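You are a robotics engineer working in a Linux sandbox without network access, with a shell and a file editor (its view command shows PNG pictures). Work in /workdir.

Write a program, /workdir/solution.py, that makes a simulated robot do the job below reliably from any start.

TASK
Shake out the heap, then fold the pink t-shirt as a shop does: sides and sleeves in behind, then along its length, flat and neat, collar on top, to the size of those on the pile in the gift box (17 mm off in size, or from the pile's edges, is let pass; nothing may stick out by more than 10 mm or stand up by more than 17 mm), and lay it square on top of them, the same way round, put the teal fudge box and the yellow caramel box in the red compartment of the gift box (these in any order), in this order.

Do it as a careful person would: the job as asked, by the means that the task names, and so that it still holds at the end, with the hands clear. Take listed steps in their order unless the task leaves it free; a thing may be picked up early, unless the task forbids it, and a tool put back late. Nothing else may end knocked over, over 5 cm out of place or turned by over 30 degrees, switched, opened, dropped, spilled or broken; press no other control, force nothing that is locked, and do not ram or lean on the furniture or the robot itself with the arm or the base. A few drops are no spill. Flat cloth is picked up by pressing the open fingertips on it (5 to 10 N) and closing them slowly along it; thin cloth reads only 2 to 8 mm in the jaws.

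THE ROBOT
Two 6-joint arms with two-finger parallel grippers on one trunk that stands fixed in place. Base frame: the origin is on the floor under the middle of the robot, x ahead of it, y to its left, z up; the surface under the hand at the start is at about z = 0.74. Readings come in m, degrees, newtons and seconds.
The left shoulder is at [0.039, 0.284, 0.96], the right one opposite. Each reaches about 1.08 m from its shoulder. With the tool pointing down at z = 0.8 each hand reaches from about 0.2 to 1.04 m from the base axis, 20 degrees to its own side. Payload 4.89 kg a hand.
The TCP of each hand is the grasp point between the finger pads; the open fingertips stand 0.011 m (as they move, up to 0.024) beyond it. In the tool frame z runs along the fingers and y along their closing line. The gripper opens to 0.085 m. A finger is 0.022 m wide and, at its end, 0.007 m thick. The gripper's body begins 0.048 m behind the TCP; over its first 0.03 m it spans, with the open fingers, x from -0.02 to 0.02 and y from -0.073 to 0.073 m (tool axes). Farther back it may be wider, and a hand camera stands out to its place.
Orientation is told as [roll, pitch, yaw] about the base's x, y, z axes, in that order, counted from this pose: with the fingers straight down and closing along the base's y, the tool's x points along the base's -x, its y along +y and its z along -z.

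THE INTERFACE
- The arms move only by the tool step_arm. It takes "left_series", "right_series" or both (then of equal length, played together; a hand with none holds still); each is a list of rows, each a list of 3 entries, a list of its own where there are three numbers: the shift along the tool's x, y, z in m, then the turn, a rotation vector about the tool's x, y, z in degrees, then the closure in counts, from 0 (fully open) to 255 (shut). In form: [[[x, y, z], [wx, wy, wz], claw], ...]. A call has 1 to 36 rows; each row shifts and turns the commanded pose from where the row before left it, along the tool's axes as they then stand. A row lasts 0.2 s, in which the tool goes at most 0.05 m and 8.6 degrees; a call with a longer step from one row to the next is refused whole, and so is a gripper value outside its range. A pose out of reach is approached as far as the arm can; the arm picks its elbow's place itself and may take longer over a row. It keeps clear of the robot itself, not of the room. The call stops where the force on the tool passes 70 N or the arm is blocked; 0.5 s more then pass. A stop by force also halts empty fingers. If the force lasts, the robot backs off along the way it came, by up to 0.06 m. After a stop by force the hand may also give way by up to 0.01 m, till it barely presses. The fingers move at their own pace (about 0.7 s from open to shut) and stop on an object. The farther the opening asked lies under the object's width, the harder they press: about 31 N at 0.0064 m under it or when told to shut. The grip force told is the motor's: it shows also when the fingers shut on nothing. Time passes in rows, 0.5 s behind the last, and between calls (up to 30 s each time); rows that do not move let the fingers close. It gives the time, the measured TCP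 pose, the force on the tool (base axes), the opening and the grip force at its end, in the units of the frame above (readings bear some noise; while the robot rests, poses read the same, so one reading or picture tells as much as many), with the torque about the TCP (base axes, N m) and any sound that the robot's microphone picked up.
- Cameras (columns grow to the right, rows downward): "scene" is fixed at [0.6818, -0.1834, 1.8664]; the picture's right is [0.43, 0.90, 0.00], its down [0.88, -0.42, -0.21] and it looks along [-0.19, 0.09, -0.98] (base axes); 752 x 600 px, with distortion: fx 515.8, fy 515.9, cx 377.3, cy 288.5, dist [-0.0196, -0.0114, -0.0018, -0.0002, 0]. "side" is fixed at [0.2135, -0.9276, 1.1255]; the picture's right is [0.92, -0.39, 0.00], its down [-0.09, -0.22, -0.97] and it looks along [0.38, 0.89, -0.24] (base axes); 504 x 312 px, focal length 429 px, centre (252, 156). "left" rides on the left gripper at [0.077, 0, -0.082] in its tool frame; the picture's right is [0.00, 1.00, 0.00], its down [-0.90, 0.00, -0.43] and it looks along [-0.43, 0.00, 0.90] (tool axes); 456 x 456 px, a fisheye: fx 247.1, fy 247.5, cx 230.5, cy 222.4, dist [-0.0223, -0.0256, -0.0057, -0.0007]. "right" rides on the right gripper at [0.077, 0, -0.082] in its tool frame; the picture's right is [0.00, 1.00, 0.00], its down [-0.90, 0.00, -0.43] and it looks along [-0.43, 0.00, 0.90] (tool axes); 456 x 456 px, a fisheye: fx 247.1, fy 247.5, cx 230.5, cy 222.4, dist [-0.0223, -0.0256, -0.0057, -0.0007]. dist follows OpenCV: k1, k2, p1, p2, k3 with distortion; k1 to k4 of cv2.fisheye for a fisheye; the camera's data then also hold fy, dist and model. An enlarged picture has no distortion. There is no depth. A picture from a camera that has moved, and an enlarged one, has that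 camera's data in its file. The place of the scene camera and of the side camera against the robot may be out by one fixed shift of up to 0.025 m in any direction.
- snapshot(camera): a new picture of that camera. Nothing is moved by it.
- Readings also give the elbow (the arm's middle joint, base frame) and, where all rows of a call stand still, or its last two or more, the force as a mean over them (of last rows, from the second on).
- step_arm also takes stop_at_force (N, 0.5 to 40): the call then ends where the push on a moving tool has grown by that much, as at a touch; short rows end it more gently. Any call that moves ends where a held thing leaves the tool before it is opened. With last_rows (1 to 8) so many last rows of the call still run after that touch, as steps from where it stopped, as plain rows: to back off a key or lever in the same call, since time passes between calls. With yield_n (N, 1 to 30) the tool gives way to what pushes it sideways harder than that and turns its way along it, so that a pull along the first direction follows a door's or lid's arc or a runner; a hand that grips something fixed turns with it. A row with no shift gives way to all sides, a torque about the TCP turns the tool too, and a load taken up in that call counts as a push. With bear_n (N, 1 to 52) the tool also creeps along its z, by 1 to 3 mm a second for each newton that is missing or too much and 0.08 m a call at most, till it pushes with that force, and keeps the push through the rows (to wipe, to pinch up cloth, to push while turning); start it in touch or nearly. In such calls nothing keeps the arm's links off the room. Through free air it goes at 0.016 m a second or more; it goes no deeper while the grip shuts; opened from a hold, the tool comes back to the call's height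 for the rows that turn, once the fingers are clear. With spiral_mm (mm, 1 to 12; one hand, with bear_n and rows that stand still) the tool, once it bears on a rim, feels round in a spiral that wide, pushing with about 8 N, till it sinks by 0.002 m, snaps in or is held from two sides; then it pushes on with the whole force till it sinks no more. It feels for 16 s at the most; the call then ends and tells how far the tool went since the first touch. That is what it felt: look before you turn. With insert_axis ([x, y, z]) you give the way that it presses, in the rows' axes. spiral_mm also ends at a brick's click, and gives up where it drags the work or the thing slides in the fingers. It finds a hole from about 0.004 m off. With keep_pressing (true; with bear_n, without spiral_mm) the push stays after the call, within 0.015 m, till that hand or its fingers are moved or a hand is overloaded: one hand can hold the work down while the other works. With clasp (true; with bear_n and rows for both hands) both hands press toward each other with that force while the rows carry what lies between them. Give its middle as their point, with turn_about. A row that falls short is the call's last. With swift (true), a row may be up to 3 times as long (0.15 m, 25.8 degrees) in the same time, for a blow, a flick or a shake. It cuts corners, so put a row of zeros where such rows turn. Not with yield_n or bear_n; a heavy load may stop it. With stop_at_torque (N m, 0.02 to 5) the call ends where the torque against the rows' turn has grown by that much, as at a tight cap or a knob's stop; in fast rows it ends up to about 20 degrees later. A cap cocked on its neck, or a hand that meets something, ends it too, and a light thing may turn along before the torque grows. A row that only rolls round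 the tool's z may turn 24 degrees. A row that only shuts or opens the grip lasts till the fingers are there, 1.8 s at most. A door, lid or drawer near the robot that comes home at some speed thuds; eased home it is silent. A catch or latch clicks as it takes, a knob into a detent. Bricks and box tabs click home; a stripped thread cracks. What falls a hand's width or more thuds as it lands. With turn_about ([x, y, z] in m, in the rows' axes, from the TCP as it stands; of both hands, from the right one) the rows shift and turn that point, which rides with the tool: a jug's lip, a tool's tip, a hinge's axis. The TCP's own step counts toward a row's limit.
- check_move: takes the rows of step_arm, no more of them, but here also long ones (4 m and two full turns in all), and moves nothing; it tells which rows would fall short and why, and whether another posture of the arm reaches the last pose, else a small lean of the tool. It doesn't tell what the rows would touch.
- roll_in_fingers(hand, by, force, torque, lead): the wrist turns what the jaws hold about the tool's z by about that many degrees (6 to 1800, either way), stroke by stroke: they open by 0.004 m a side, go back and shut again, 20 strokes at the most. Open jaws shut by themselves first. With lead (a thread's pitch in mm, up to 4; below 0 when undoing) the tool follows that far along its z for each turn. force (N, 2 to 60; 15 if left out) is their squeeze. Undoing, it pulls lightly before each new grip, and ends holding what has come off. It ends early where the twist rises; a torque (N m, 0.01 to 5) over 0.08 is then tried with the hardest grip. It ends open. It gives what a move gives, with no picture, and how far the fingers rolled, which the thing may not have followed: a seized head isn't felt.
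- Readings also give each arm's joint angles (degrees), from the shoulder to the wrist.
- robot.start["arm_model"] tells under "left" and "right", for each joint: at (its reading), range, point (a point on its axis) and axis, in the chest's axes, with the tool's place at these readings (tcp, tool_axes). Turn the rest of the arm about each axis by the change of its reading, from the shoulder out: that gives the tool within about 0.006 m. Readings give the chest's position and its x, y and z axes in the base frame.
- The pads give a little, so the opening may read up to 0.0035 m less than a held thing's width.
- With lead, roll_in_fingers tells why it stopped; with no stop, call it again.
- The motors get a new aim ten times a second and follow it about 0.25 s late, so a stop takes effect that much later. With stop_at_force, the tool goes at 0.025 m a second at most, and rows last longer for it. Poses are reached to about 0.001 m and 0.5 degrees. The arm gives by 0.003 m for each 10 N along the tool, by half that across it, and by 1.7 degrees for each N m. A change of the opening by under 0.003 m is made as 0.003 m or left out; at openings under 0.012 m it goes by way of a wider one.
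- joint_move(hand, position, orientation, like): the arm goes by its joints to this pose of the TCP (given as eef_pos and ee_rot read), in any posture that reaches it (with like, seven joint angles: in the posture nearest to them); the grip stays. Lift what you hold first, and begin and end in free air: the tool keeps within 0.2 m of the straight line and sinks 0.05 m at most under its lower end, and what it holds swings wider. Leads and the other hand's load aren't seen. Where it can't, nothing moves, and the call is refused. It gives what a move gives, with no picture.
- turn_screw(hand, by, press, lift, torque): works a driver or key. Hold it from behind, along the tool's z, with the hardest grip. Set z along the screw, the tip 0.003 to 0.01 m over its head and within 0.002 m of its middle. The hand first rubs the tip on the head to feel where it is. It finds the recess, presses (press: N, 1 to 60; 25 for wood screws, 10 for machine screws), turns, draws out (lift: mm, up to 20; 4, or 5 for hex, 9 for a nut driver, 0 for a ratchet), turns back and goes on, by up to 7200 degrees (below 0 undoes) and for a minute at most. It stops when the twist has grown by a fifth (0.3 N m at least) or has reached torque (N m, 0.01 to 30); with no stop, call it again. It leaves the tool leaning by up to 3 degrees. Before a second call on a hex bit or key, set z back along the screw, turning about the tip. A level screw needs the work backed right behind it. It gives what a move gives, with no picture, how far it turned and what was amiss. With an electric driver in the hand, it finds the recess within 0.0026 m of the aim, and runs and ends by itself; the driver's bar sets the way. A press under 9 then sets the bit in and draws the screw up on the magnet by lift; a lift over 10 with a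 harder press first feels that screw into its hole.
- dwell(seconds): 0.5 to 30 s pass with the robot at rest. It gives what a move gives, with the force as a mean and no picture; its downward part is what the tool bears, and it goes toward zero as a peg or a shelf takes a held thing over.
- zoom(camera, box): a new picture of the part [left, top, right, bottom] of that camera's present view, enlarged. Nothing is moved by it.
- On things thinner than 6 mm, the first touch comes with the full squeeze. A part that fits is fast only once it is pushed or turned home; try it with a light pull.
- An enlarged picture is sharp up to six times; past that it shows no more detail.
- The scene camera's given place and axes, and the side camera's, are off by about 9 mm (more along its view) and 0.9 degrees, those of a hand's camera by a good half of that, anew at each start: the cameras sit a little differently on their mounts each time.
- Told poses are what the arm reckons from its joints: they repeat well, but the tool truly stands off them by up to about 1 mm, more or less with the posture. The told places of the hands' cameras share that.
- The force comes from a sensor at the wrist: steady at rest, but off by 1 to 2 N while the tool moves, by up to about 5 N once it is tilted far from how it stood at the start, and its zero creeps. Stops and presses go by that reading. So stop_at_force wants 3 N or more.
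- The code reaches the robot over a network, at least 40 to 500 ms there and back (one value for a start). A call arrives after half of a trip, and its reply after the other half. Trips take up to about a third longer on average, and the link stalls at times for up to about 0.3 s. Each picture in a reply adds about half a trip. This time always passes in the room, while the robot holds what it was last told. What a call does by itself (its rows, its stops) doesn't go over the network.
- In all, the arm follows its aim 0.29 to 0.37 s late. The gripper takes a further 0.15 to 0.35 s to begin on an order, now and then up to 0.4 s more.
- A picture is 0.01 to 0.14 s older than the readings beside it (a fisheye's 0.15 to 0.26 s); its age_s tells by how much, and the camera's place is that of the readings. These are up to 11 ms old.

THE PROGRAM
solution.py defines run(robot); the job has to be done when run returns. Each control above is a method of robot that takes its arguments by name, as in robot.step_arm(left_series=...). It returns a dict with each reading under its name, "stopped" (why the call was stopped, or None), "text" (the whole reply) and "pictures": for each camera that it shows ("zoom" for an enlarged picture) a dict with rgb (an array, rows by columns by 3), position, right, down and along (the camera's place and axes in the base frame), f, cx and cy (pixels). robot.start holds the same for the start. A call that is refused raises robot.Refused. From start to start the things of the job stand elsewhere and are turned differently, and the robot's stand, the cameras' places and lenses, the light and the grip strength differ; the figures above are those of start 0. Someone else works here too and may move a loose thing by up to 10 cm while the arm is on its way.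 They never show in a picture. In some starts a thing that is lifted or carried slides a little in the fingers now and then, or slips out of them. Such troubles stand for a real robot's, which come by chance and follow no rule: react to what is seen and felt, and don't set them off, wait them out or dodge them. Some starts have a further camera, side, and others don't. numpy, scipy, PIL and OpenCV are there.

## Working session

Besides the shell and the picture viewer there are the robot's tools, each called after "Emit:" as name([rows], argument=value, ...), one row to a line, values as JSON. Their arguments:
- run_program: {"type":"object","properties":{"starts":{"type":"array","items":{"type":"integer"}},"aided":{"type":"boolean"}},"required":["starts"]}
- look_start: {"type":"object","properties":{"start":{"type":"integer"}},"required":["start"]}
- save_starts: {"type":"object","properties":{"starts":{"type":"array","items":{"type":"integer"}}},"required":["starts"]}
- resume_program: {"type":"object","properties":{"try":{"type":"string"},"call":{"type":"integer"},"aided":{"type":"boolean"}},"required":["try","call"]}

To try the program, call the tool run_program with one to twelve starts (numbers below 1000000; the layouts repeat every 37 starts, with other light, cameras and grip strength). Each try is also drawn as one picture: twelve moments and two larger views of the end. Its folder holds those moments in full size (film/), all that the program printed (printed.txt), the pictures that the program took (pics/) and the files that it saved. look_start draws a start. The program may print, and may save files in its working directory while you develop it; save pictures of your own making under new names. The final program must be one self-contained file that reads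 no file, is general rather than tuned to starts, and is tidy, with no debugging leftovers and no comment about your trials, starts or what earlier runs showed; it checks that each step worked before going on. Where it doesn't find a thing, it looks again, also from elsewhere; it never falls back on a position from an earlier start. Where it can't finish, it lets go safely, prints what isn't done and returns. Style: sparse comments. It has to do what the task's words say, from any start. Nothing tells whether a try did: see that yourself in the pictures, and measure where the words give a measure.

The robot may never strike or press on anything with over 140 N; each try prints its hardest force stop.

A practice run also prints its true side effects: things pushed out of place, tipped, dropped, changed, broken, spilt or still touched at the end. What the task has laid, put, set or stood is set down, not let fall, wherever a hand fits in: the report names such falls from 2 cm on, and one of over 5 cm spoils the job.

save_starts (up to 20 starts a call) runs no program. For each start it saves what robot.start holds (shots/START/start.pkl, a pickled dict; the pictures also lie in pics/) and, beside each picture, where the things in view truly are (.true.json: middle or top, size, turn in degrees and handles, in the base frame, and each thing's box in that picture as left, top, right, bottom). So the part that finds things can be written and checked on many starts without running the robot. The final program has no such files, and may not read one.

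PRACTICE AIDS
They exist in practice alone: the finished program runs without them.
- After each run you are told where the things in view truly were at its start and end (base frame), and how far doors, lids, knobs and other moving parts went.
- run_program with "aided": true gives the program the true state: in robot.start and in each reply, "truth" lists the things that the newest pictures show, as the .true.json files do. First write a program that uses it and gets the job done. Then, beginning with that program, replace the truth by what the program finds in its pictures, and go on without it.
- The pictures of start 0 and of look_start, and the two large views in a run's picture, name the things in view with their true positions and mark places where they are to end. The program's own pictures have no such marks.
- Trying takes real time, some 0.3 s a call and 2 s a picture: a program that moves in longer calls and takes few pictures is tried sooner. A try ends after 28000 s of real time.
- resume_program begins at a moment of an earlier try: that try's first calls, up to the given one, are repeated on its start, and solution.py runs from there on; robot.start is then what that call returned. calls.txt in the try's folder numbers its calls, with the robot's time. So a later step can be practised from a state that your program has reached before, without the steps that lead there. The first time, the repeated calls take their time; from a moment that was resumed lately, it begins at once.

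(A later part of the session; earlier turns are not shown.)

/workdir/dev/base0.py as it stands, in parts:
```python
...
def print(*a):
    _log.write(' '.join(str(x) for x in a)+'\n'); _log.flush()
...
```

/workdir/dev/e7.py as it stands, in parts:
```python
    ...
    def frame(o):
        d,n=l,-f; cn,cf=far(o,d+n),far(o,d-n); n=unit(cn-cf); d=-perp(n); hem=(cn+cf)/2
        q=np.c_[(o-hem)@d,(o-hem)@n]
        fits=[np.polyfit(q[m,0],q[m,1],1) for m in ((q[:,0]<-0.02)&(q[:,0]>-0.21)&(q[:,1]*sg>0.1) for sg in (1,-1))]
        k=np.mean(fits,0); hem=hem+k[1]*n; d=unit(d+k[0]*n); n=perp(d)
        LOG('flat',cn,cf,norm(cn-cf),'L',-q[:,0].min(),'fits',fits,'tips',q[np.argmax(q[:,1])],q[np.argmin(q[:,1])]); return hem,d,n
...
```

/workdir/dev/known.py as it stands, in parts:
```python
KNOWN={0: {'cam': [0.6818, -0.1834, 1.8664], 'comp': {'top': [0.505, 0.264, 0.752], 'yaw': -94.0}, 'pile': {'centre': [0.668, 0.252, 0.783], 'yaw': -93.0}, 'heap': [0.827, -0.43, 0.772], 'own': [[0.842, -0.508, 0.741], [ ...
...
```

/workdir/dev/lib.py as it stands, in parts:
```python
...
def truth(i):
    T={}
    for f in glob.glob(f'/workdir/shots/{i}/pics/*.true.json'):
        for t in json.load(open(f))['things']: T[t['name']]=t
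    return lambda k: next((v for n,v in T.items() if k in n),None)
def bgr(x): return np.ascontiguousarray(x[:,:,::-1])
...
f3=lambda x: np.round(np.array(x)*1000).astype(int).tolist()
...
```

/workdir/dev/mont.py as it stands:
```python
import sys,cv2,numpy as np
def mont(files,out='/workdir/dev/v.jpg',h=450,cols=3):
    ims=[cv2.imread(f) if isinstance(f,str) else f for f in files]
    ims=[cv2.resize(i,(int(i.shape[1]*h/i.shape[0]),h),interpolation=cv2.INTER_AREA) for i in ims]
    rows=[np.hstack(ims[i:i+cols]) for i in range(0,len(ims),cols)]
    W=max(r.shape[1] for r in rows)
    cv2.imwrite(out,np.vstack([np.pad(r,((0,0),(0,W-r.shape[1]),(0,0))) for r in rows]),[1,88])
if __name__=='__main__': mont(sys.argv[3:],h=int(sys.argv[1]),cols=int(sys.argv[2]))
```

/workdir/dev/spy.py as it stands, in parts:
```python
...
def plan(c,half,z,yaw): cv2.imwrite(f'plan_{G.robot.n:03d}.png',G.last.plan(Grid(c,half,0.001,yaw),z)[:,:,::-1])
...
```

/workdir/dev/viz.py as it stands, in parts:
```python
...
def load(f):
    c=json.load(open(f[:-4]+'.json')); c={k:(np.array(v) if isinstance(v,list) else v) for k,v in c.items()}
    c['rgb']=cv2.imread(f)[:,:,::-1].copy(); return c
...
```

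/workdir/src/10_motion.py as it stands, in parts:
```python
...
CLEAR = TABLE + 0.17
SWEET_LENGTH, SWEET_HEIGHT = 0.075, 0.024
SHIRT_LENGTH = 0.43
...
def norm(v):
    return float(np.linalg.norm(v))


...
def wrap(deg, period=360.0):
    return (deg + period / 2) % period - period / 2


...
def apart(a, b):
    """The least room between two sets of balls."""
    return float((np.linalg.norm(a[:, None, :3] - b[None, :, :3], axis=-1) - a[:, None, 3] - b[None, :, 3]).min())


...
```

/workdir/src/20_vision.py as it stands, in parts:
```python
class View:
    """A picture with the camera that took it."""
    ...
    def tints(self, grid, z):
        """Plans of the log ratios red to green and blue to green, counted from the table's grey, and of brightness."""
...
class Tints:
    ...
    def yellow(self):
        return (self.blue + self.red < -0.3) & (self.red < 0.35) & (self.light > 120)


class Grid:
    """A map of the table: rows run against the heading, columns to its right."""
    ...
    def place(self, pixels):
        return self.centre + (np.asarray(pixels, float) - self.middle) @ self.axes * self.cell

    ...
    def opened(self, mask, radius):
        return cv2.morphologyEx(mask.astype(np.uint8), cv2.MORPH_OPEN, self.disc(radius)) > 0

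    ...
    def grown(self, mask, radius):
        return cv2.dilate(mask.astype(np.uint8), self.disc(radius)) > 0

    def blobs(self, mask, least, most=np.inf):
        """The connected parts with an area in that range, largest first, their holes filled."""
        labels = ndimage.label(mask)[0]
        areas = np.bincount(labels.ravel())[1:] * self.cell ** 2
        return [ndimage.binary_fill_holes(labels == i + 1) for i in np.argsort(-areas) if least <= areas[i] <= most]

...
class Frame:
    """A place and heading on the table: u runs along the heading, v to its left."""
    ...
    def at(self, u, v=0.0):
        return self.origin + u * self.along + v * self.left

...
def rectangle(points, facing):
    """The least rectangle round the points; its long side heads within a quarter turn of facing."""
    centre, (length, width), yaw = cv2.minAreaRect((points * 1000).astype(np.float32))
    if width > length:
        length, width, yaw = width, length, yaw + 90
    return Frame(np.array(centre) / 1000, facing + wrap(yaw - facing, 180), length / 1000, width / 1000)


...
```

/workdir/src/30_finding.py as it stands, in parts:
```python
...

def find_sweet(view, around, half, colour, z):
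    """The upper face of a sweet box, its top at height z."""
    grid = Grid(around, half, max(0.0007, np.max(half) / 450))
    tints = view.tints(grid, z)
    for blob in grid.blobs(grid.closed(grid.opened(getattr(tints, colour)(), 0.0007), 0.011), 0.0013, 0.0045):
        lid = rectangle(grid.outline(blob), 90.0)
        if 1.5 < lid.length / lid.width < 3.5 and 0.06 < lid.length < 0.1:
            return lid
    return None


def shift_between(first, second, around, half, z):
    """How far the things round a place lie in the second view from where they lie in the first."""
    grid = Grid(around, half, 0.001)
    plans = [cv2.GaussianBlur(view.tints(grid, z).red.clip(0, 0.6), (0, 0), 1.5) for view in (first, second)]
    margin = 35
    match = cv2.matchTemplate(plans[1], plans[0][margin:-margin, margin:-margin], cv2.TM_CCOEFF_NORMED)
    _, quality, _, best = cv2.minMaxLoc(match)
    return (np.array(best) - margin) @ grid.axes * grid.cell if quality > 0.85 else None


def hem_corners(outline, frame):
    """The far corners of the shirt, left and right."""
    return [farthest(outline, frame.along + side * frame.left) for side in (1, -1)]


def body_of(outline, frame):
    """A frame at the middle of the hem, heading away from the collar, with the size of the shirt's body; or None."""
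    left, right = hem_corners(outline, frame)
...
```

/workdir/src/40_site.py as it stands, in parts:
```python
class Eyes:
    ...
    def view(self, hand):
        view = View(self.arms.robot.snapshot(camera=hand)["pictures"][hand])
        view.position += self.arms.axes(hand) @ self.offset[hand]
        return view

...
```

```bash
        self.heap = cloth.mean(0)
        places = {"left": np.append(self.pile.at(-0.03), PILE_TOP), "right": np.append(self.heap, TABLE + 0.01)}
        self.heap_views = self.eyes.true_up(places, {"left": 0.42, "right": 0.38})["right"]

    def at(self, u, v, height):
        return np.append(self.bench.at(u, v), TABLE + height)

    def view_box(self, shift=0.0):
        return self.eyes.look("left", self.pile.at(-0.05, shift), 0.42, self.pile.yaw, {"right": self.arms.parked("right")})

    def measure_pile(self):
        for shift in (0.0, 0.0, 0.06):
            box = find_box(self.view_box(shift), self.pile.origin, 0.32)
            box = box or self.eyes.search(lambda view: find_box(view, *self.WHOLE_TABLE), "the pile")
            moved = norm(box[0].origin - self.pile.origin)
            self.pile, self.compartment = box
            if moved < 0.04:
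                return

    def follow_box(self):
        """Finds the box again by its compartment, now that the pile is covered; gives the picture."""
        for shift in (0.0, 0.06, -0.06):
            view = self.view_box(shift)
            floor = find_compartment(view, self.pile)
            if floor is not None:
                place = floor.at(*self.compartment.of(self.pile.origin))
                self.pile, self.compartment = Frame(place, floor.yaw - 90, self.pile.length, self.pile.width), floor
                return view
        raise Setback("the compartment is nowhere to be seen")

    def on_board(self, place, margin=0.0):
        along, across = self.compartment.of(place)
        return abs(along) < 0.135 + margin and abs(across + 0.104) < 0.21 + margin

    def on_bench(self, place):
        return not self.on_board(place, 0.05) and self.bench.of(place)[0] > 0.02
E
cat > src/50_shirt.py <<'E'


class Folder:
    """Shakes the shirt out, folds it face down on the bench, and lays it on the pile."""

    TRIES = 6
    CUFF_SCORE = -5.0

    def __init__(self, site):
        self.site, self.arms, self.eyes, self.bench = site, site.arms, site.eyes, site.bench
        self.middle = site.heap
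        self.other_cuff = None
        self.fussy = True

    def work(self):
        steps = (self.take_up, self.shake_by_one_cuff, self.take_second_cuff, self.shake_by_both_cuffs, self.smooth,
                 self.fold_left, self.fold_right, self.fold_length, self.lay_on_pile, self.square_up)
        for tries_left in reversed(range(self.TRIES)):
            self.fussy = tries_left > self.TRIES - 3
            try:
                for step in steps:
                    self.repeat_if_missed(step)
                return
            except Setback as setback:
                self.put_down()
                if not tries_left:
                    raise
                print(f"Shaking the shirt out again: {setback}.")

    @staticmethod
    def repeat_if_missed(step):
        for _ in range(2):
            try:
                return step()
            except Missed:
                pass
        return step()

    def holding(self, hands):
        return all(self.arms.opening(h) > 0.0008 for h in hands)

    def pinch(self, grips, opening=0.04, force=7.0, z=TABLE + 0.003, high=0.08):
        """Presses the open fingertips on the cloth and shuts them; a grip is a place, a yaw and a lean."""
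        arms = self.arms

        def above(height):
            return {h: arms.tips_at(h, place, z + height, yaw, lean, opening).after(Pose(claw=claw_for(opening)))
                    for h, (place, yaw, lean) in grips.items()}

        arms.travel(above(high))
        arms.go(in_step([above(0.03), above(0.008), above(0.0)]))
        if any(norm(arms.tips(h)[:2] - grips[h][0]) > 0.012 for h in grips):
            self.let_go(grips)
            raise Missed("a hand didn't get to the cloth")
        arms.work_claws(grips, [SHUT], bear_n=force)
        if not self.holding(grips):
            self.let_go(grips)
            raise Missed("the fingers closed on nothing")

    def carry(self, stages, **options):
        done = self.arms.go(in_step(stages), **options)
        if not self.holding(stages[0]):
            raise Setback("the shirt slipped")
        if not done and "stop_at_force" not in options:
            raise Setback("an arm was stopped")

    def let_go(self, hands, opening=0.04, wipe=None):
        """Opens the fingers and draws them off; with wipe, they first brush the pinched edge down that way."""
        arms, ways = self.arms, {}
        arms.work_claws(hands, [claw_for(opening)])
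        for h in hands:
            p = arms.position(h) + (0 if wipe is None else np.append(wipe, 0.0))
            back = p - 0.03 * arms.axes(h)[:, 2]
            ways[h] = [Pose(p), Pose(back), Pose(back + 0.045 * UP)]
        arms.go(ways)

    def put_down(self):
        """Lets whatever the hands still hold down on the bench."""
        arms = self.arms
        hands = [h for h in HANDS if arms.claw[h] == SHUT]
        places = {h: arms.position(h) for h in hands}
        held = [h for h in hands if self.holding([h])]
        if held:
            self.middle = np.mean([places[h] for h in held], 0)[:2]
            if max(places[h][2] for h in held) > TABLE + 0.07 or not self.site.on_bench(self.middle):
                shift = self.bench.at(0.25) - np.mean(list(places.values()), 0)[:2]
                high = max(TABLE + 0.4, *(p[2] for p in places.values()))
                arms.go({h: [Pose(np.append(p[:2], high)), Pose(np.append(p[:2] + shift, high), None, (0, 0)),
                             Pose(np.append(p[:2] + shift - 0.1 * self.bench.along, TABLE + 0.045))] for h, p in places.items()})
                self.middle = self.bench.at(0.25)
        if hands:
            self.let_go(hands)

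    def see(self, z=TABLE + 0.005, height=0.5):
        """A picture of the shirt from straight above, and its outline."""
        aside = {"left": Pose(self.site.at(0.2, 0.42, 0.3), self.bench.yaw, (0, 0), 0)}
        for _ in range(3):
            view = self.eyes.look("right", self.middle - 0.045 * self.bench.along, height, self.bench.yaw, aside)
            outline = find_cloth(view, self.middle, 0.45, z=z)
            if outline is None:
                outline = self.eyes.search(lambda seen: find_cloth(seen, *Site.WHOLE_TABLE), "the shirt")
            expected, self.middle = self.middle, (outline.min(0) + outline.max(0)) / 2
            if norm(self.middle - expected) < 0.1:
                break
        return view, outline

    def take_up(self):
        """Takes a cuff in the right hand; failing that, the corner that stands out farthest."""
        site, arms, z = self.site, self.arms, TABLE + 0.002
        views, site.heap_views = site.heap_views, []
        sightings = [(view, find_cloth(view, self.middle, 0.3, z=z)) for view in views]
        sightings = [s for s in sightings if s[1] is not None] or [self.see(z, 0.42)]
        score, cuff, side = max((find_cuff(*s, z) for s in sightings), key=lambda found: found[0])
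        outline, other_cuff, self.other_cuff = sightings[-1][1], self.other_cuff, None
        for _ in range(3):
            if other_cuff is not None or score < self.CUFF_SCORE or not site.on_bench(cuff.origin):
                break
            view = self.eyes.look("right", cuff.at(-0.06), 0.34, cuff.yaw, {"left": arms.parked("left")})
            outline, expected = find_cloth(view, cuff.at(-0.08), 0.35, z=z), cuff
            if outline is None:
                raise Missed("the shirt has gone")
            score, cuff, side = find_cuff(view, outline, z)
            if score >= self.CUFF_SCORE and norm(expected.origin - cuff.origin) < 0.015:
                yaw = arms.yaw_for("right", cuff.origin, cuff.yaw)
                return self.pinch({"right": (cuff.at(-0.024, 0.023 * side), yaw, (0, 0))}, high=0.14)
        arms.travel({"left": arms.parked("left")})
        clear = np.array([p for p in outline[::3] if site.on_bench(p)])
        if len(clear) < 10:
            place = site.pile.at(*np.clip(site.pile.of(outline.mean(0)), -0.06, 0.06))
            grip = (place, arms.yaw_for("right", place, site.pile.yaw, 180), (0, 0))
            return self.pinch({"right": grip}, z=PILE_TOP + 0.012, high=0.12)
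        away = np.linalg.norm(clear - outline.mean(0), axis=1) if other_cuff is None else clear @ other_cuff
        self.pinch_tip("right", clear[np.argmax(away)], outline, 0)

    def pinch_tip(self, hand, tip, outline, turn):
        outward = tip - outline[np.linalg.norm(outline - tip, axis=1) < 0.06].mean(0)
        yaw = self.arms.yaw_for(hand, tip, bearing(outward) + turn)
        self.pinch({hand: (tip - 0.008 * unit(outward), yaw, (0, 0))}, high=0.14)

    def shake_by_one_cuff(self):
        """Shakes the shirt and lays it across the bench, which leaves the other sleeve on top at its far end."""
        at = self.site.at
        u = np.clip(0.62 - self.site.edge, 0.2, 0.33)
        top = at(u, 0.03, 0.62)
        way = [Pose(self.arms.position("right") + 0.2 * UP), Pose(top, self.bench.yaw - 90, (0, 0))]
        way += [Pose(top - 0.1 * UP), Pose(top)] * 3 + [Pose(), Pose()]
        self.carry([{"right": pose} for pose in way], step=0.101, turn=14.0)
        self.middle = self.bench.at(u - 0.03)
        self.carry([{"right": Pose(at(*place))} for place in
                    ((u, 0.16, 0.6), (u - 0.01, 0.13, 0.48), (u - 0.06, -0.25, 0.08), (u - 0.06, -0.31, 0.05))])

    def take_second_cuff(self):
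        arms, z = self.arms, TABLE + 0.01
        view = self.eyes.look("left", self.middle + 0.14 * self.bench.left - 0.04 * self.bench.along, 0.4, self.bench.yaw)
        outline = find_cloth(view, self.middle, 0.4, z=z)
        if outline is None:
            raise Setback("the shirt isn't where it was laid")
        held = arms.position("right")[:2]
        away = np.linalg.norm(outline - held, axis=1)
        score, cuff, _ = find_cuff(view, outline, z)
        if score >= self.CUFF_SCORE and norm(cuff.origin - held) > 0.38:
            top = np.sign(cuff.left @ (cuff.origin - held))
            self.pinch({"left": (cuff.at(-0.008, self.cuff_side * top), arms.yaw_for("left", cuff.origin, cuff.yaw + 180), (0, 0))})
        elif away.max() > 0.42:
            self.pinch_tip("left", outline[np.argmax(away)], outline, 180)
        else:
            self.other_cuff = self.bench.left
            raise Setback("it didn't hang by a cuff")

    cuff_side, peel = 0.012, 0.27

    def spread(self, u, height, half):
        return {h: Pose(self.site.at(u, side * half, height), self.bench.yaw - 90, (0, 0)) for h, side in zip(HANDS, (1, -1))}

    def shake_by_both_cuffs(self):
        """Shakes the shirt, stretched between the hands, and lays it down with its hem away from the robot."""
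        arms = self.arms
        end = max(0.06, 0.32 - self.site.edge)
        u = end + 0.18
        half = min(0.205, norm(arms.position("left") - arms.position("right")) / 2)
        self.carry([{h: Pose(arms.position(h) + 0.15 * UP) for h in HANDS}, self.spread(u, 0.47, half)], step=0.06)
        self.carry([self.spread(u, 0.47, 0.27)], stop_at_force=3)
        half = norm(arms.position("left") - arms.position("right")) / 2 - 0.006
        self.carry([self.spread(u, height, half) for height in (0.39, 0.49, 0.39, 0.49, 0.49)], step=0.11)
        self.carry([self.spread(end + du, height, half) for du, height in ((0.4, 0.42), (0.38, 0.36), (0.06, 0.06), (0.0, 0.03))])
        self.let_go(HANDS)
        self.middle = self.bench.at(end + 0.15)

    def smooth(self):
        """Peels the shirt back by its hem and draws it out again, which rolls the shoulders out from under it."""
        view, outline = self.see()
        corners = hem_corners(outline, self.bench)
        hem = Frame(np.mean(corners, 0), bearing(corners[0] - corners[1]) - 90)
        half = norm(corners[0] - corners[1]) / 2 - 0.018
        lying = -hem.of(outline)[:, 0].min()
        if print_area(view, outline, TABLE) > 0.0015:
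            self.other_cuff = self.bench.left
            raise Setback("it lies face up")
        if not 0.12 < half < 0.15 or lying < 0.27 or abs(wrap(hem.yaw - self.bench.yaw)) > 25:
            raise Setback("its hem doesn't lie open")
        self.pinch({h: (hem.at(-0.015, side * half), hem.yaw - 90, (0, 0)) for h, side in zip(HANDS, (1, -1))})

        def holding(frame, u, height):
            return {h: self.arms.tips_at(h, frame.at(u, side * (half + 0.001)), TABLE + height, frame.yaw - 90)
                    for h, side in zip(HANDS, (1, -1))}

        fold = self.bench.of(hem.at(-lying))[0]
        end = fold + 2 * SHIRT_LENGTH - lying
        way = ((fold + 0.11, 0.2), (fold, self.peel), (fold, self.peel), (fold + 0.3, 0.035), (end - 0.01, 0.03), (end, 0.008))
        self.middle = self.bench.at(end - 0.2)
        self.carry([holding(hem, -0.02, 0.04)] + [holding(self.bench, *place) for place in way])
        self.let_go(HANDS, wipe=0.03 * self.bench.along)

    def see_body(self, width, z=TABLE + 0.005):
        """Checks that the shirt lies at full length and about that wide."""
        outline = self.see(z)[1]
        body = body_of(outline, self.bench)
        if body is None or abs(body.length - SHIRT_LENGTH) > 0.025 or abs(body.width - width) > 0.025:
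            raise Setback("it doesn't lie flat")
        return body, outline

    def fold_left(self):
        body, outline = self.see_body(0.32)
        self.fold_side(body, outline, 1, self.site.pile.width / 2 + 0.002)

    def fold_right(self):
        body, outline = self.see_body(0.16 + self.site.pile.width / 2)
        self.fold_side(body, outline, -1, self.site.pile.width - body.width / 2 + 0.003)

    def fold_side(self, body, outline, side, line):
        """Lays a side and its sleeve over the back, about the line that runs that far from the middle."""
        out, opening = side * body.left, 0.03
        corner = farthest(outline, body.along + out) - 0.022 * body.along - 0.011 * out
        cuff = farthest(outline, out) - 0.02 * out
        hem_hand, cuff_hand = HANDS[::side]
        arcs, t = {}, np.linspace(0, 1, 9)[:, None]
        for h, place, slack, steep, land in ((hem_hand, corner, 0.003, 1.0, 0.008),
                                             (cuff_hand, cuff, 0.0, 0.8, 0.01 if side > 0 else 0.02)):
            reach = (place - body.origin) @ out - line - slack
            radius = reach - opening / 2 * np.minimum(1, 3 * t)
            arcs[h] = np.c_[place + (radius * np.cos(np.pi * t) - reach) * out,
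                            TABLE + steep * radius * np.sin(np.pi * t) + 0.004 + (land - 0.004) * t]
        grips = self.fold_grips(arcs, body.yaw)
        self.pinch({h: (arcs[h][0, :2], *grips[h]) for h in HANDS}, opening)
        self.carry([{h: self.arms.tips_at(h, arcs[h][k], arcs[h][k, 2], *grips[h]) for h in HANDS} for k in range(1, 9)], step=0.04)
        self.let_go(HANDS, 0.035, -0.025 * out)
        self.middle = self.middle - 0.07 * out

    def fold_grips(self, arcs, yaw):
        """For two hands' arcs, the least turned and leaned grips with which the arms reach and keep apart."""
        arms, choices = self.arms, {}
        for h, arc in arcs.items():
            choices[h] = []
            for turn in (0, 15, -15, 30, -30):
                for way in (yaw + turn, yaw + turn + 180):
                    way = arms.yaw_for(h, arc[0], way)
                    for tilt in (0, 12, -12, 24, -24, 36, -36, 50, -50):
                        lean = tilt * heading(way)
                        places = [fingertips_at(p, p[2], way, lean) for p in (arc[0], arc[0] + 0.08 * UP, arc[4], arc[8] + 0.08 * UP)]
                        off = abs(way - arms.arm_bearing(h, arc[0]))
                        if off < 150 and all(arms.fits(h, p, lean) for p in places):
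                            bodies = [arms.body(h, p, orientation(way, lean)) for p in places]
                            choices[h].append((turn ** 2 + tilt ** 2 + off, way, lean, bodies))
        pairs = sorted(((a, b) for a in choices["left"] for b in choices["right"]), key=lambda ab: ab[0][0] + ab[1][0])
        for pair in pairs:
            if all(apart(a, b) > 0.025 for a, b in zip(pair[0][3], pair[1][3])):
                return {h: choice[1:3] for h, choice in zip(HANDS, pair)}
        raise Setback("the arms can't both get at it")

    def pair(self, frame, u, z, half):
        """Both hands side by side, leaning apart, their fingertips either side of a frame's middle line."""
        return {h: self.arms.tips_at(h, frame.at(u, side * half), z, frame.yaw - 90 * side, -15 * side * frame.left)
                for h, side in zip(HANDS, (1, -1))}

    def pinch_across(self, grip, half, opening, z):
        self.pinch({h: (grip.at(0, side * half), grip.yaw - 90 * side, -15 * side * grip.left)
                    for h, side in zip(HANDS, (1, -1))}, opening, 10.0, z)

    def fold_length(self):
        """Lays the collar's half over the hem's, first drawing the strip nearer where the reach asks for it."""
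        outline = self.see_body(self.site.pile.width, TABLE + 0.008)[1]
        strip = squared(outline, self.bench)
        if self.fussy and sticking_out(outline, strip) > 0.014:
            raise Setback("something sticks out of the folded sides")
        half, inset = 0.072, 0.034
        grip = Frame(strip.at(inset - strip.length / 2), strip.yaw)
        self.pinch_across(grip, half, 0.04, TABLE + 0.006)
        radius = self.site.pile.length - inset + self.length_gain
        near = self.bench.of(grip.origin)[0]
        pull = np.clip(self.site.edge + near + 2 * radius - 0.8, 0, near + 0.1)
        way = [(-0.005, 0.02), (-pull, 0.02)] if pull > 0.02 else []
        crease = radius + (way[-1][0] if way else 0)
        for t in np.linspace(0.1, 1, 10):
            way.append((crease - (radius - 0.025 * min(1, 2 * t)) * np.cos(np.pi * t),
                        0.008 + 0.02 * t + 0.75 * (radius - 0.025) * np.sin(np.pi * t)))
        self.middle = grip.at(crease + 0.11)
        self.carry([self.pair(grip, u, TABLE + height, half + 0.001) for u, height in way], step=0.04)
        self.let_go(HANDS, 0.035, 0.04 * strip.along)

    length_gain = 0.008

    def see_bundle(self, view, outline, frame, z):
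        """Checks that the shirt lies print up, folded to the pile's size."""
        pile, bundle = self.site.pile, squared(outline, frame)
        allowed = 0.013 if self.fussy else 0.025
        if print_area(view, outline, z) < 0.0015 or sticking_out(outline, bundle) > allowed:
            raise Setback("it isn't folded neatly")
        if max(abs(bundle.length - pile.length), abs(bundle.width - pile.width)) > allowed + 0.002:
            raise Setback("it isn't folded to size")
        return bundle

    def lay_on_pile(self):
        self.site.measure_pile()
        z = TABLE + 0.015
        view, outline = self.see(z, 0.42)
        self.move_bundle(self.see_bundle(view, outline, self.bench, z), TABLE)

    def move_bundle(self, bundle, z):
        """Lifts the folded shirt by its shoulders, lets its fold down on the pile's near end, and lays it forward."""
        pile, half, inset = self.site.pile, 0.065, 0.036
        grip = Frame(bundle.at(bundle.length / 2 - inset), bundle.yaw)
        self.pinch_across(grip, half, 0.06, z + 0.006)
        half += 0.001
        hanging = bundle.length - 0.05
        self.middle = bundle.origin
        self.carry([self.pair(grip, -0.03, z + 0.07, half), self.pair(grip, -0.15, z + 0.22, half),
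                    self.pair(grip, -0.17, PILE_TOP + hanging + 0.04, half)])
        self.middle = pile.origin
        start, end = -bundle.length / 2 - 0.02, bundle.length / 2 - inset - 0.012
        way = [(start, hanging + 0.04)] + [(start, hanging + 0.02)] * 3
        self.carry([self.pair(pile, u, PILE_TOP + height, half) for u, height in way], step=0.035)
        way = ((start + 0.015, hanging), (start + 0.065, hanging - 0.025), (end - 0.025, 0.05), (end, 0.015))
        self.carry([self.pair(pile, u, PILE_TOP + height, half) for u, height in way], step=0.03)
        self.let_go(HANDS, 0.045, 0.05 * pile.along)

    def square_up(self):
        """Checks the shirt against the pile's edges, and lays it anew where it is off."""
        z = PILE_TOP + 0.018
        for tries_left in (2, 1, 0):
            view = self.site.follow_box()
            pile, outline = self.site.pile, find_cloth(view, self.site.pile.origin, 0.3, z=z)
            if outline is None:
                raise Setback("it isn't on the pile")
            bundle = self.see_bundle(view, outline, pile, z)
            u, v = pile.of(outline).T
            off = np.array([u.max(), -u.min(), v.max(), -v.min()]) - np.repeat([pile.length, pile.width], 2) / 2
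            if off.max() < 0.009 and off.min() > -0.014 and abs(bundle.yaw - pile.yaw) < 4:
                return
            if not tries_left:
                print(f"The shirt lies up to {1000 * np.abs(off).max():.0f} mm off the pile's edges.")
                return
            if norm(bundle.origin - pile.origin) > 0.04:
                raise Setback("it slid off the pile")
            self.move_bundle(bundle, PILE_TOP)
E
cat > src/60_sweets.py <<'E'


class Packer:
    """Puts the sweet boxes in the compartment, one in each half."""

    def __init__(self, site):
        self.site, self.arms, self.eyes = site, site.arms, site.eyes
        self.packed = {}

    def footing(self, place):
        along, across = np.abs(self.site.compartment.of(place))
        if along < self.site.compartment.length / 2 and across < self.site.compartment.width / 2:
            return BOX_FLOOR
        return BOARD_TOP if self.site.on_board(place) else TABLE

    def inside(self, lid):
        floor = self.site.compartment
        corners = floor.of([lid.at(u * SWEET_LENGTH / 2, v * 0.018) for u in (1, -1) for v in (1, -1)])
        return (np.abs(corners) < np.array([floor.length, floor.width]) / 2 + 0.003).all()

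    def hand_for(self, place):
        """The left hand, unless that would be cramped or the right one is much nearer."""
        spans = {h: [norm(p - self.arms.base[h][:2]) for p in (place, self.site.compartment.origin)] for h in HANDS}
        return max(HANDS, key=lambda h: min(min(spans[h]) - 0.3, 0.86 - max(spans[h])))

    def locate(self, colour, view):
        """Finds a sweet box, and measures it from straight above with the hand that is to take it."""
        top = BOARD_TOP + SWEET_HEIGHT
        lid = find_sweet(view, self.site.compartment.origin, 0.3, colour, top)
        for turn in (0, 0, 50, -50):
            if lid is None:
                lid = self.eyes.search(lambda seen: find_sweet(seen, *Site.WHOLE_TABLE[:2], colour, top), f"the {colour} box")
            hand, expected = self.hand_for(lid.origin), lid.origin
            other = HANDS[hand == "left"]
            view = self.eyes.look(hand, expected, self.look_height, self.site.pile.yaw + turn, {other: self.arms.parked(other)})
            lid = find_sweet(view, expected, 0.2, colour, self.footing(expected) + SWEET_HEIGHT)
            if lid is not None and norm(lid.origin - expected) < 0.02:
                return hand, lid
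        raise Missed(f"the {colour} box couldn't be measured")

    look_height = 0.33

    def take(self, hand, lid, crosswise=False):
        """Grips a sweet box by its ends, or else by its long sides, and lifts it."""
        arms = self.arms
        opening, width = (0.055, lid.width) if crosswise else (0.0852, SWEET_LENGTH)
        yaw = arms.yaw_for(hand, lid.origin, lid.yaw + (0 if crosswise else 90), 180)
        z = self.footing(lid.origin) + 0.008
        high, low, down = (arms.tips_at(hand, lid.origin, z + dz, yaw, opening=opening).after(Pose(claw=claw_for(opening)))
                           for dz in (0.1, 0.024, 0.0))
        arms.travel({hand: high})
        arms.go({hand: low})
        if arms.go({hand: down}, stop_at_force=5):
            arms.work_claws([hand], [claw_for(width - 0.007)])
            if abs(arms.opening(hand) - width) < 0.006 and arms.now[hand + "_grasp_force"] > 5:
                arms.go({hand: Pose(down.p + 0.05 * UP)})
                return
        self.release(hand, opening)
        raise Missed("the fingers didn't get round it")

    def holds(self, hand):
        return self.arms.now[hand + "_grasp_force"] > 5

    def set_down(self, hand, place, yaw):
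        arms, opening = self.arms, self.arms.opening(hand)
        z = self.footing(place) + 0.008
        yaw = arms.yaw_for(hand, place, yaw, 180)
        over, low, down = (arms.tips_at(hand, place, z + dz, yaw, opening=opening) for dz in (0.05, 0.03, -0.006))
        arms.go({hand: [over, low]})
        if self.holds(hand):
            arms.go({hand: down}, stop_at_force=3)
        self.release(hand, min(0.0852, opening + 0.015))

    def release(self, hand, opening):
        self.arms.work_claws([hand], [claw_for(opening)])
        self.arms.go({hand: Pose(self.arms.position(hand) + 0.08 * UP)})

    def pack(self, colour):
        site, misses = self.site, 0
        view = site.follow_box()
        for _ in range(8):
            try:
                hand, lid = self.locate(colour, view)
                taken = [site.compartment.of(other.origin)[0] for name, other in self.packed.items() if name != colour]
                side = -np.sign(taken[0]) if taken else np.sign(site.compartment.of(lid.origin)[0] + 1e-6)
                if misses % 3 < 2:
                    self.take(hand, lid)
                    self.set_down(hand, site.compartment.at(side * 0.056), site.pile.yaw)
                else:
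                    misses += 1
                    self.take(hand, lid, crosswise=True)
                    self.set_down(hand, site.compartment.origin - 0.22 * site.pile.left, site.pile.yaw + 90)
            except Missed:
                misses += 1
            view = site.follow_box()
            lid = find_sweet(view, site.compartment.origin, 0.3, colour, BOX_FLOOR + SWEET_HEIGHT)
            if lid is not None and self.inside(lid):
                self.packed[colour] = lid
                return
        raise Setback(f"the {colour} box couldn't be put in")
E
cat > src/70_run.py <<'E'


def run(robot):
    arms = Arms(robot)
    undone = ["folding the shirt and laying it on the pile", "packing the teal fudge box", "packing the yellow caramel box"]
    try:
        site = Site(arms)
        site.measure_pile()
        Folder(site).work()
        undone.pop(0)
        packer = Packer(site)
        for colour in ("teal", "yellow"):
            packer.pack(colour)
            undone.pop(0)
    except (Setback, robot.Refused) as setback:
        print(f"Stopped, as {setback}. Not done: {', '.join(undone)}.")
    arms.travel({h: arms.parked(h).after(Pose(claw=0)) for h in HANDS})
E
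cat > dev/spy.py <<'E'

import pickle, traceback
_run=run
class G: views={}; last=None; robot=None; site=None; V={}
def wrapm(cls,name,after=None,before=None):
    f=getattr(cls,name)
    def g(s,*a,**k):
        if before: before(s,*a,**k)
        r=f(s,*a,**k)
        if after: after(s,r,*a,**k)
        return r
    g.__name__=name; setattr(cls,name,g)
def fr(f): return None if f is None else f'({f.origin[0]:.4f},{f.origin[1]:.4f}) yaw {f.yaw:.1f} size {f.length:.4f} x {f.width:.4f}'
def _gap(A,ways,**kw):
    g=A.room({h:w if isinstance(w,list) else [w] for h,w in ways.items()})
    if g<0.015: LOG('  gap',round(g,3))
wrapm(Arms,'go',before=_gap)
def _view(s,v,h):
    G.last=v; G.views[G.robot.n]=dict(v.__dict__)
wrapm(Eyes,'view',_view)
def plan(c,half,z,yaw): cv2.imwrite(f'plan_{G.robot.n:03d}.png',G.last.plan(Grid(c,half,0.001,yaw),z)[:,:,::-1])
def extra(p,half,cams=('side',)):
    for name in cams:
        c=G.robot.start['pictures'].get(name)
        if not c: continue
        v=View(c); u=v.project(p); r=half*c['f']/norm(p-v.position); H,Wd=v.rgb.shape[:2]; ry=r*(0.6 if name=='side' else 0.9)
        box=[int(x) for x in (max(0,u[0]-r),max(0,u[1]-ry),min(Wd,u[0]+r),min(H,u[1]+ry))]
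        if box[2]-box[0]>30 and box[3]-box[1]>30:
            cv2.imwrite(f'{name}_{G.robot.n:03d}.png',G.robot.zoom(camera=name,box=box)['pictures']['zoom']['rgb'][:,:,::-1])
def _site(s,r,a): G.site=s; LOG('SITE',{h:o.round(4) for h,o in s.eyes.offset.items()},'bench',fr(s.bench),'edge',round(s.edge,3))
wrapm(Site,'__init__',_site)
wrapm(Site,'measure_pile',lambda s,r: LOG('PILE',fr(s.pile),'| COMP',fr(s.compartment)))
def _follow(s,r): LOG('FOLLOW',fr(s.pile),'| COMP',fr(s.compartment)); plan(s.pile.at(-0.06),0.24,PILE_TOP+0.018,s.pile.yaw)
wrapm(Site,'follow_box',_follow)
def _see(s,r,z=0.745,h=0):
    plan(s.middle,0.3,z,s.bench.yaw); q=s.bench.of(r[1]); LOG('SEEN',q.min(0).round(3),q.max(0).round(3),'body',fr(body_of(r[1],s.bench)))
wrapm(Folder,'see',_see)
wrapm(Folder,'fold_grips',lambda s,r,*a: LOG('GRIPS',{h:(round(y),l.round()) for h,(y,l) in r.items()}))
def _bundle(s,view,o,frame,z):
    b=squared(o,frame); LOG('BUNDLE',fr(b),'out %.4f print %.4f'%(sticking_out(o,b),print_area(view,o,z)),'vs pile',G.site.pile.of(b.origin).round(4),round(b.yaw-G.site.pile.yaw,1))
wrapm(Folder,'see_bundle',before=_bundle)
for _n in 'take_up shake_by_one_cuff take_second_cuff shake_by_both_cuffs smooth fold_left fold_right fold_length lay_on_pile square_up put_down'.split():
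    wrapm(Folder,_n,before=lambda s,_n=_n: LOG('STEP',_n,'call',G.robot.n))
wrapm(Folder,'take_second_cuff',lambda s,r: plan(s.middle+0.05*s.bench.left,0.3,0.75,s.bench.yaw))
def _locate(s,r,c,v):
    T=G.robot.T and G.robot.th(c); LOG('LID',c,r[0],fr(r[1]),*(['err',(1000*r[1].of(T['centre'][:2])).round(1),round(wrap(r[1].yaw-T['yaw'],180),1)] if T else []))
wrapm(Packer,'locate',_locate)
_fc=find_cuff
def find_cuff(*a):
    r=_fc(*a); LOG('CUFF %.1f'%r[0],fr(r[1]),r[2]); return r
_si=Setback.__init__
def _init(s,*a): _si(s,*a); LOG('SETBACK',type(s).__name__,*a)
Setback.__init__=_init
def main(robot): _run(robot)
def run(robot):
    G.robot=robot=Spy(robot)
    try: main(robot)
    except Exception:
        LOG(traceback.format_exc())
        if type(robot.r).__name__=='Fake': raise
    finally: pickle.dump(G.views,open('views.pkl','wb'))
E
cat > dev/sweets.py <<'E'

def main(robot):
    arms=Arms(robot); site=Site(arms); site.measure_pile(); P=Packer(site)
    for c in ('teal','yellow'): P.pack(c)
    LOG('END',robot.th('teal'),robot.th('yellow'),robot.th('compartment'))
E
cat > build.sh <<'E'
#!/bin/bash
cd /workdir
if [ -n "$1" ]; then cat src/*.py dev/dbg.py dev/known.py dev/spy.py "$@" > solution.py; else cat src/*.py > solution.py; fi
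E
./build.sh dev/sweets.py && python3 -c "import ast;ast.parse(open('solution.py').read())" && python3 - <<'E'
exec(open('/workdir/dev/lib.py').read())
for i in range(20):
    V=pickle.load(open(f'/workdir/views/{i}.pkl','rb')); T=truth(i)
    if i==0: print(V.keys())
    vs=[View(V[k]) for k in ('wide_left','wide_right') if k in V]
    b=first_found(find_box(v,*Site.WHOLE_TABLE) for v in vs); c=first_found(find_cloth(v,*Site.WHOLE_TABLE) for v in vs[::-1])
    sw=[first_found(find_sweet(v,*Site.WHOLE_TABLE[:2],col,0.772) for v in vs) for col in ('teal','yellow')]
    print(i,b and f3(b[0].origin-KNOWN[i]['pile']['centre'][:2]),c is not None and f3(c.mean(0)-KNOWN[i]['heap'][:2]),[s and T(col) and f3(s.origin-T(col)['centre'][:2]) for s,col in zip(sw,('teal','yellow'))])
E
```

```text
dict_keys(['wide_left', 'wide_right', 'a_left', 'a_right', 'b_left', 'b_right', 'c_left', 'c_right', 'truth'])
0 [-6, 1] [6, -4] [[0, 0], [2, 2]]
1 [-2, -2] [5, 0] [[2, -3], [3, -1]]
2 [-15, 1] [3, 1] [[-15, -5], [-11, -3]]
3 [-8, 1] [-4, -1] [[-4, 2], [-3, 3]]
4 [-7, -3] [-1, -8] [[-3, -4], [-2, -3]]
5 [0, 3] [11, 2] [[3, 3], None]
6 [-13, -1] [9, -8] [[-14, 2], [-14, -1]]
7 [-6, -2] [7, -4] [[7, -4], [6, 3]]
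8 [1, -5] [14, -12] [[4, -1], [2, 0]]
9 [-9, 5] [7, -8] [[-4, 3], [-4, 5]]
10 [-9, -3] [6, -3] [[-9, -8], [-5, -5]]
11 [1, -7] [8, -4] [[8, -10], [10, -8]]
12 [-1, 0] [9, -5] [[1, -2], [3, -2]]
13 [-2, 0] [4, -3] [[0, -2], [0, -1]]
14 [-9, 2] [4, 1] [[-1, -3], None]
15 [-4, 0] [3, -6] [[2, -2], [2, -1]]
16 [-6, -9] [9, 0] [[-5, -9], [-4, -10]]
17 [-6, 4] [12, -5] [[4, 4], [3, 8]]
18 [4, 6] [5, -4] [[10, 5], [11, 7]]
19 [-2, -2] [9, 3] [[-2, -2], [-2, -2]]
```

```bash
cd /workdir && cat > /tmp/t19.py <<'E'
exec(open('/workdir/dev/lib.py').read())
ims=[]
for i in range(20):
    V=pickle.load(open(f'/workdir/views/{i}.pkl','rb')); T=truth(i); row=[]
    for col in ('teal','yellow'):
        t=T(col)
        if not t: continue
        for k in ('wide_left','a_left','b_left','c_left'):
            v=View(V[k]); s=find_sweet(v,KNOWN[i]['comp']['top'],0.3,col,0.772)
            ok=s and norm(s.origin-t['centre'][:2])<0.025
            row.append((f3([s.length,s.width]),round(wrap(s.yaw-t['yaw'],180))) if ok else None)
            if not ok or s.width>0.046:
                g=Grid(t['centre'],0.09,0.0007); im=bgr(v.plan(g,0.772)); m=getattr(v.tints(g,0.772),col)()
                im2=im.copy(); im2[m]=(255,0,0); cv2.putText(im,f'{i} {k}',(5,20),0,0.6,(0,0,0),1); ims.append(np.hstack([im,im2]))
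    print(i,str(row).replace(' ',''))
mont(ims[:24],h=220,cols=4)
E
python3 /tmp/t19.py
```

```text
0 [([75,37],0),([74,39],0),([73,40],2),([74,37],1),([80,41],0),([80,43],0),([81,41],2),([81,40],-1)]
1 [([76,41],0),([74,40],1),([74,41],0),([76,39],0),([81,41],3),([84,41],3),([83,42],2),([82,39],2)]
2 [([82,45],1),([77,35],0),([78,35],0),([78,39],1),([84,53],2),([78,40],0),([79,42],0),([78,43],1)]
3 [([76,38],0),([75,42],1),([74,41],0),([75,38],0),([80,42],0),([83,46],1),([82,43],3),([83,42],-1)]
4 [([75,38],-1),([74,42],0),([74,41],0),([75,38],0),([85,44],4),None,None,None]
5 [([75,40],0),([75,41],-1),([74,41],0),([76,39],0),None,None,None,None]
6 [([76,38],0),([78,43],1),([77,44],0),([78,40],0),([82,42],-1),([84,40],2),([83,42],2),([83,40],1)]
7 [([74,37],2),([71,39],1),([71,39],0),([72,37],2),([77,40],0),([79,39],2),([78,41],2),([79,40],-1)]
8 [([74,36],-2),([76,41],-2),([76,42],-2),([76,38],-2),([80,41],-2),([83,42],0),([81,45],-2),([81,41],-2)]
9 [([75,38],1),([74,41],0),([73,41],1),([74,38],1),([81,41],0),([86,42],0),([79,42],1),([80,43],1)]
10 [([89,39],-2),([75,43],0),([76,41],1),([78,39],0),([85,47],1),([79,39],0),([80,41],0),([78,39],0)]
11 [([73,40],0),([73,41],1),([72,40],1),([73,38],0),([78,42],0),([82,44],0),([78,43],0),([78,40],0)]
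12 [([74,39],-1),([74,42],0),([75,40],-1),([76,39],0),([76,44],1),([83,46],-1),([81,46],1),([80,42],2)]
13 [([75,41],1),([76,40],0),([77,40],0),([77,39],0),([80,43],1),([80,39],1),([80,40],1),([80,39],0)]
14 [([64,39],0),([81,38],0),([83,39],-1),([81,38],0),None,([91,47],3),([89,45],0),([82,44],0)]
15 [([75,39],1),([74,39],1),([74,41],0),([75,38],0),([81,48],1),([83,41],3),([81,42],3),([82,42],2)]
16 [([78,42],-1),([82,42],-2),([82,43],-1),([80,40],0),([83,41],2),([84,44],2),([82,43],1),([83,41],0)]
17 [([74,35],0),([73,40],-1),([73,40],0),([73,37],0),([78,41],0),([79,43],1),([79,40],2),([79,40],0)]
18 [([75,38],0),([74,39],-1),([74,41],0),([74,37],0),([78,41],0),([80,40],1),([79,42],3),([80,41],0)]
19 [([78,40],2),([76,39],0),([75,41],0),([77,39],1),([80,40],1),([82,40],2),([82,41],3),([81,38],2)]
```

View /workdir/dev/v.jpg

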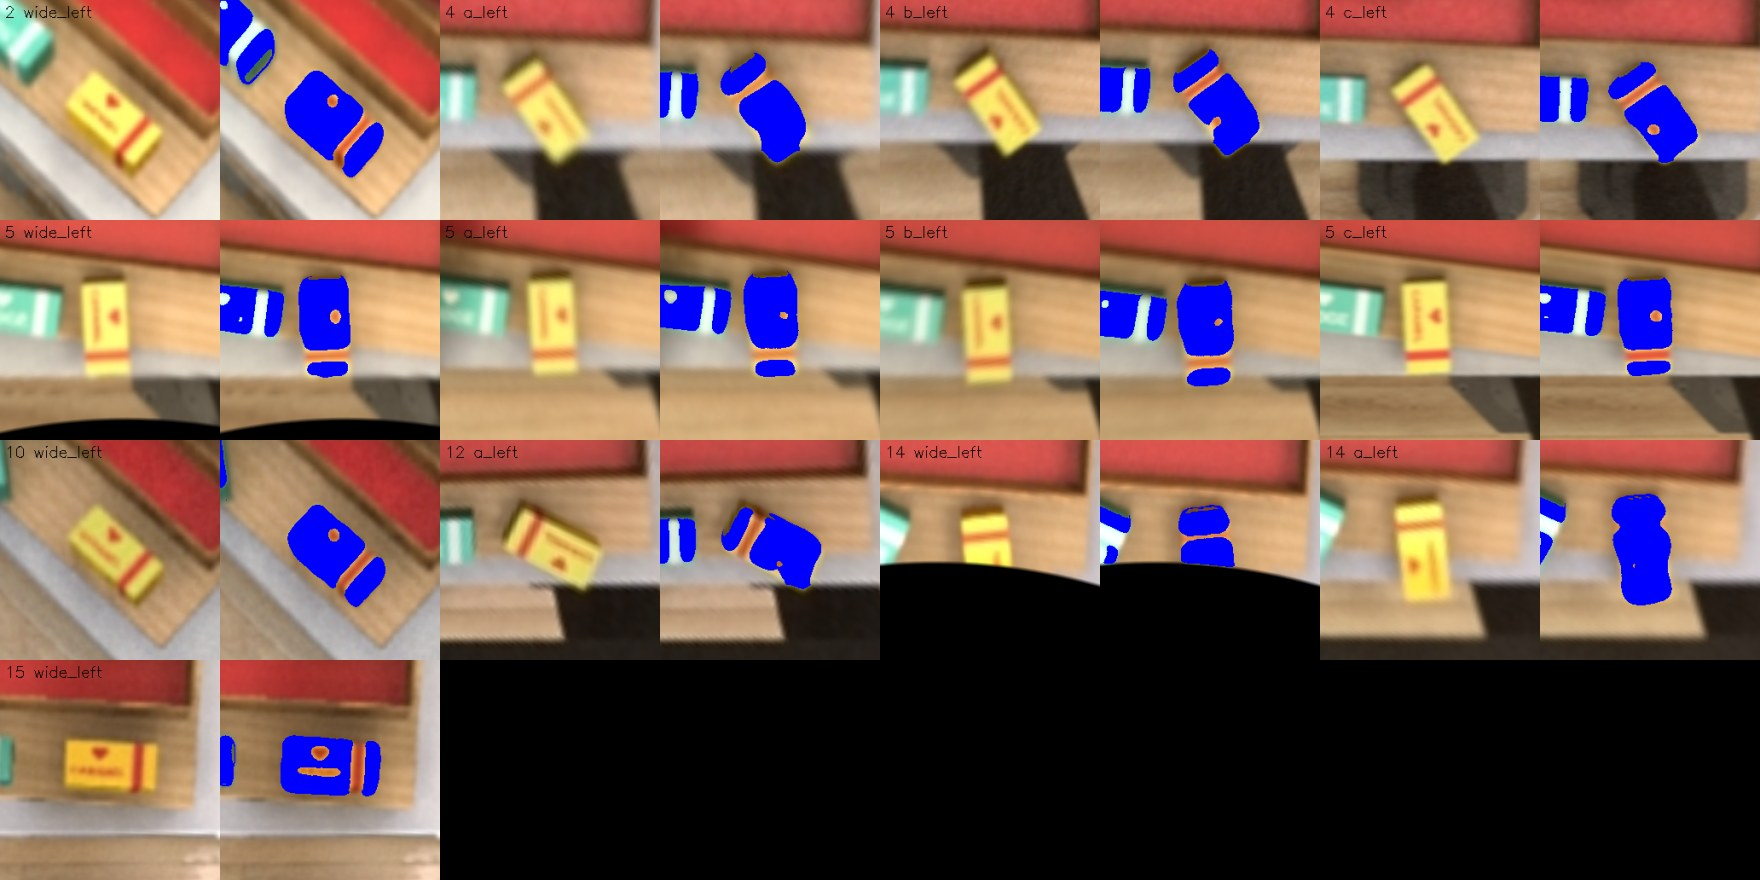

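```bash
cd /workdir && python3 - <<'E'
p='/workdir/src/30_finding.py'; s=open(p).read()
a=s.index('def find_sweet'); b=s.index('def shift_between')
s=s[:a]+'''def find_sweet(view, around, half, colour, z):
    """The upper face of a sweet box, its top at height z."""
    grid = Grid(around, half, max(0.001, np.max(half) / 450))
    parts = grid.opened(getattr(view.tints(grid, z), colour)(), 0.002)
    for group in grid.blobs(grid.grown(parts, 0.012), 0.0035, 0.0095):
        lid = rectangle(grid.place(np.argwhere(group & parts)[:, ::-1]), 90.0)
        if 1.4 < lid.length / lid.width < 3.5 and 0.06 < lid.length < 0.1:
            return fitted(view, lid, z, (SWEET_LENGTH, SWEET_WIDTH if lid.width > 0.031 else SWEET_HEIGHT))
    return None


def fitted(view, frame, z, size):
    """The frame moved and turned onto the sharpest edges that lie about its size apart."""
    best = (-1.0, frame)
    for yaw in frame.yaw + np.arange(-7, 7.1, 1.0):
        grid = Grid(frame.origin, np.array(size) / 2 + 0.014, 0.0005, yaw)
        plan, pairs = view.plan(grid, z).astype(float), []
        for profile, extent in zip((plan[:, 34:-34].mean(1), plan[34:-34].mean(0)), size):
            edge = np.linalg.norm(ndimage.gaussian_filter1d(profile, 2, axis=0, order=1), axis=1)
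            gaps = range(int(0.93 * extent / grid.cell), int(1.07 * extent / grid.cell) + 1)
            pairs.append(max((np.sqrt(edge[i] * edge[i + n]), i + n / 2, n) for n in gaps for i in range(len(edge) - n)))
        sharpness, middle, gaps = np.array(pairs).T
        if sharpness.sum() > best[0]:
            best = (sharpness.sum(), Frame(grid.place(middle[::-1]), yaw, *gaps * grid.cell))
    return best[1]


'''+s[b:]
open(p,'w').write(s)
p='/workdir/src/10_motion.py'; s=open(p).read()
s=s.replace("SWEET_LENGTH, SWEET_HEIGHT = 0.075, 0.024","SWEET_LENGTH, SWEET_WIDTH, SWEET_HEIGHT = 0.075, 0.036, 0.024"); open(p,'w').write(s)
p='/workdir/src/20_vision.py'; s=open(p).read()
s=s.replace("(self.blue + self.red < -0.3) & (self.red < 0.35)","(self.blue + self.red < -0.3) & (self.blue < -0.35) & (self.red > -0.15) & (self.red < 0.35)"); open(p,'w').write(s)
p='/workdir/src/60_sweets.py'; s=open(p).read()
s=s.replace("lid.at(u * SWEET_LENGTH / 2, v * 0.018)","lid.at(u * lid.length / 2, v * lid.width / 2)"); open(p,'w').write(s)
E
sed -i 's/if not ok or s.width>0.046:/if not ok or abs(wrap(s.yaw-t["yaw"],180))>3:/' /tmp/t19.py; python3 /tmp/t19.py
```

```text
0 [([74,36],1),([73,36],1),([72,33],-2),([73,35],1),([74,36],0),([73,38],0),([74,38],0),([74,36],0)]
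1 [([74,36],0),([73,33],-2),([73,34],-4),([74,36],0),([75,36],-1),([74,37],0),([74,37],-1),([74,36],0)]
2 [([74,36],0),([73,35],0),([74,36],1),([74,36],1),([76,38],1),([74,36],0),([74,36],0),([74,36],0)]
3 [([74,36],0),([75,33],-2),([74,33],-1),([74,36],0),([76,36],0),([74,38],-1),([76,37],-1),([76,36],-1)]
4 [([74,35],0),([74,33],-2),([73,33],-3),([74,36],0),([77,36],0),([79,36],-3),([76,36],-1),([76,36],-1)]
5 [([74,36],1),([74,33],-3),([74,33],-2),([74,36],0),([76,36],0),([76,36],0),([76,36],0),([75,36],0)]
6 [([76,36],0),([77,33],-1),([76,33],-2),([77,38],0),([76,37],0),([76,38],0),([78,38],-1),([77,37],0)]
7 [([72,34],0),([71,36],1),([70,33],-4),([70,34],-1),([72,36],0),([71,35],-1),([72,36],-1),([72,35],0)]
8 [([75,36],-1),([74,33],-3),([74,33],-2),([74,36],-1),([75,36],-2),([76,37],-2),([76,36],-2),([76,37],-2)]
9 [([74,35],0),([72,33],-2),([73,33],-2),([73,36],0),([76,36],-1),([76,36],0),([76,36],0),([75,36],-1)]
10 [([70,35],0),([75,35],0),([70,36],0),([74,35],0),([75,36],0),([74,36],0),([74,36],0),([74,36],0)]
11 [([73,35],0),([72,37],0),([72,37],0),([72,35],0),([75,36],0),([70,34],0),([73,37],0),([74,36],0)]
12 [([74,38],1),([72,33],-1),([72,38],0),([73,36],0),([74,36],-1),([75,36],0),([74,36],0),([74,36],0)]
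13 [([74,36],1),([74,36],1),([70,36],0),([70,36],0),([74,36],1),([74,36],0),([74,36],0),([74,36],0)]
14 [([74,38],8),([76,37],1),([77,38],1),([76,38],1),None,([79,38],-1),([78,38],-1),([76,38],0)]
15 [([74,36],0),([74,33],-2),([73,33],0),([74,36],1),([74,36],1),([75,36],0),([74,37],0),([75,36],0)]
16 [([76,36],0),([72,36],0),([71,36],0),([70,36],1),([76,37],0),([76,36],0),([76,36],0),([76,36],0)]
17 [([72,34],0),([70,33],-4),([71,33],-3),([72,35],-1),([74,36],0),([72,36],-1),([72,36],-1),([72,35],0)]
18 [([74,35],0),([73,35],0),([74,33],-3),([72,36],0),([74,36],0),([74,35],0),([74,36],0),([73,36],0)]
19 [([74,36],0),([74,33],-3),([73,33],-2),([74,36],0),([75,36],0),([75,36],0),([74,36],0),([75,36],1)]
```

```bash
cd /workdir && ./build.sh dev/sweets.py
```

```text
(no output)
```

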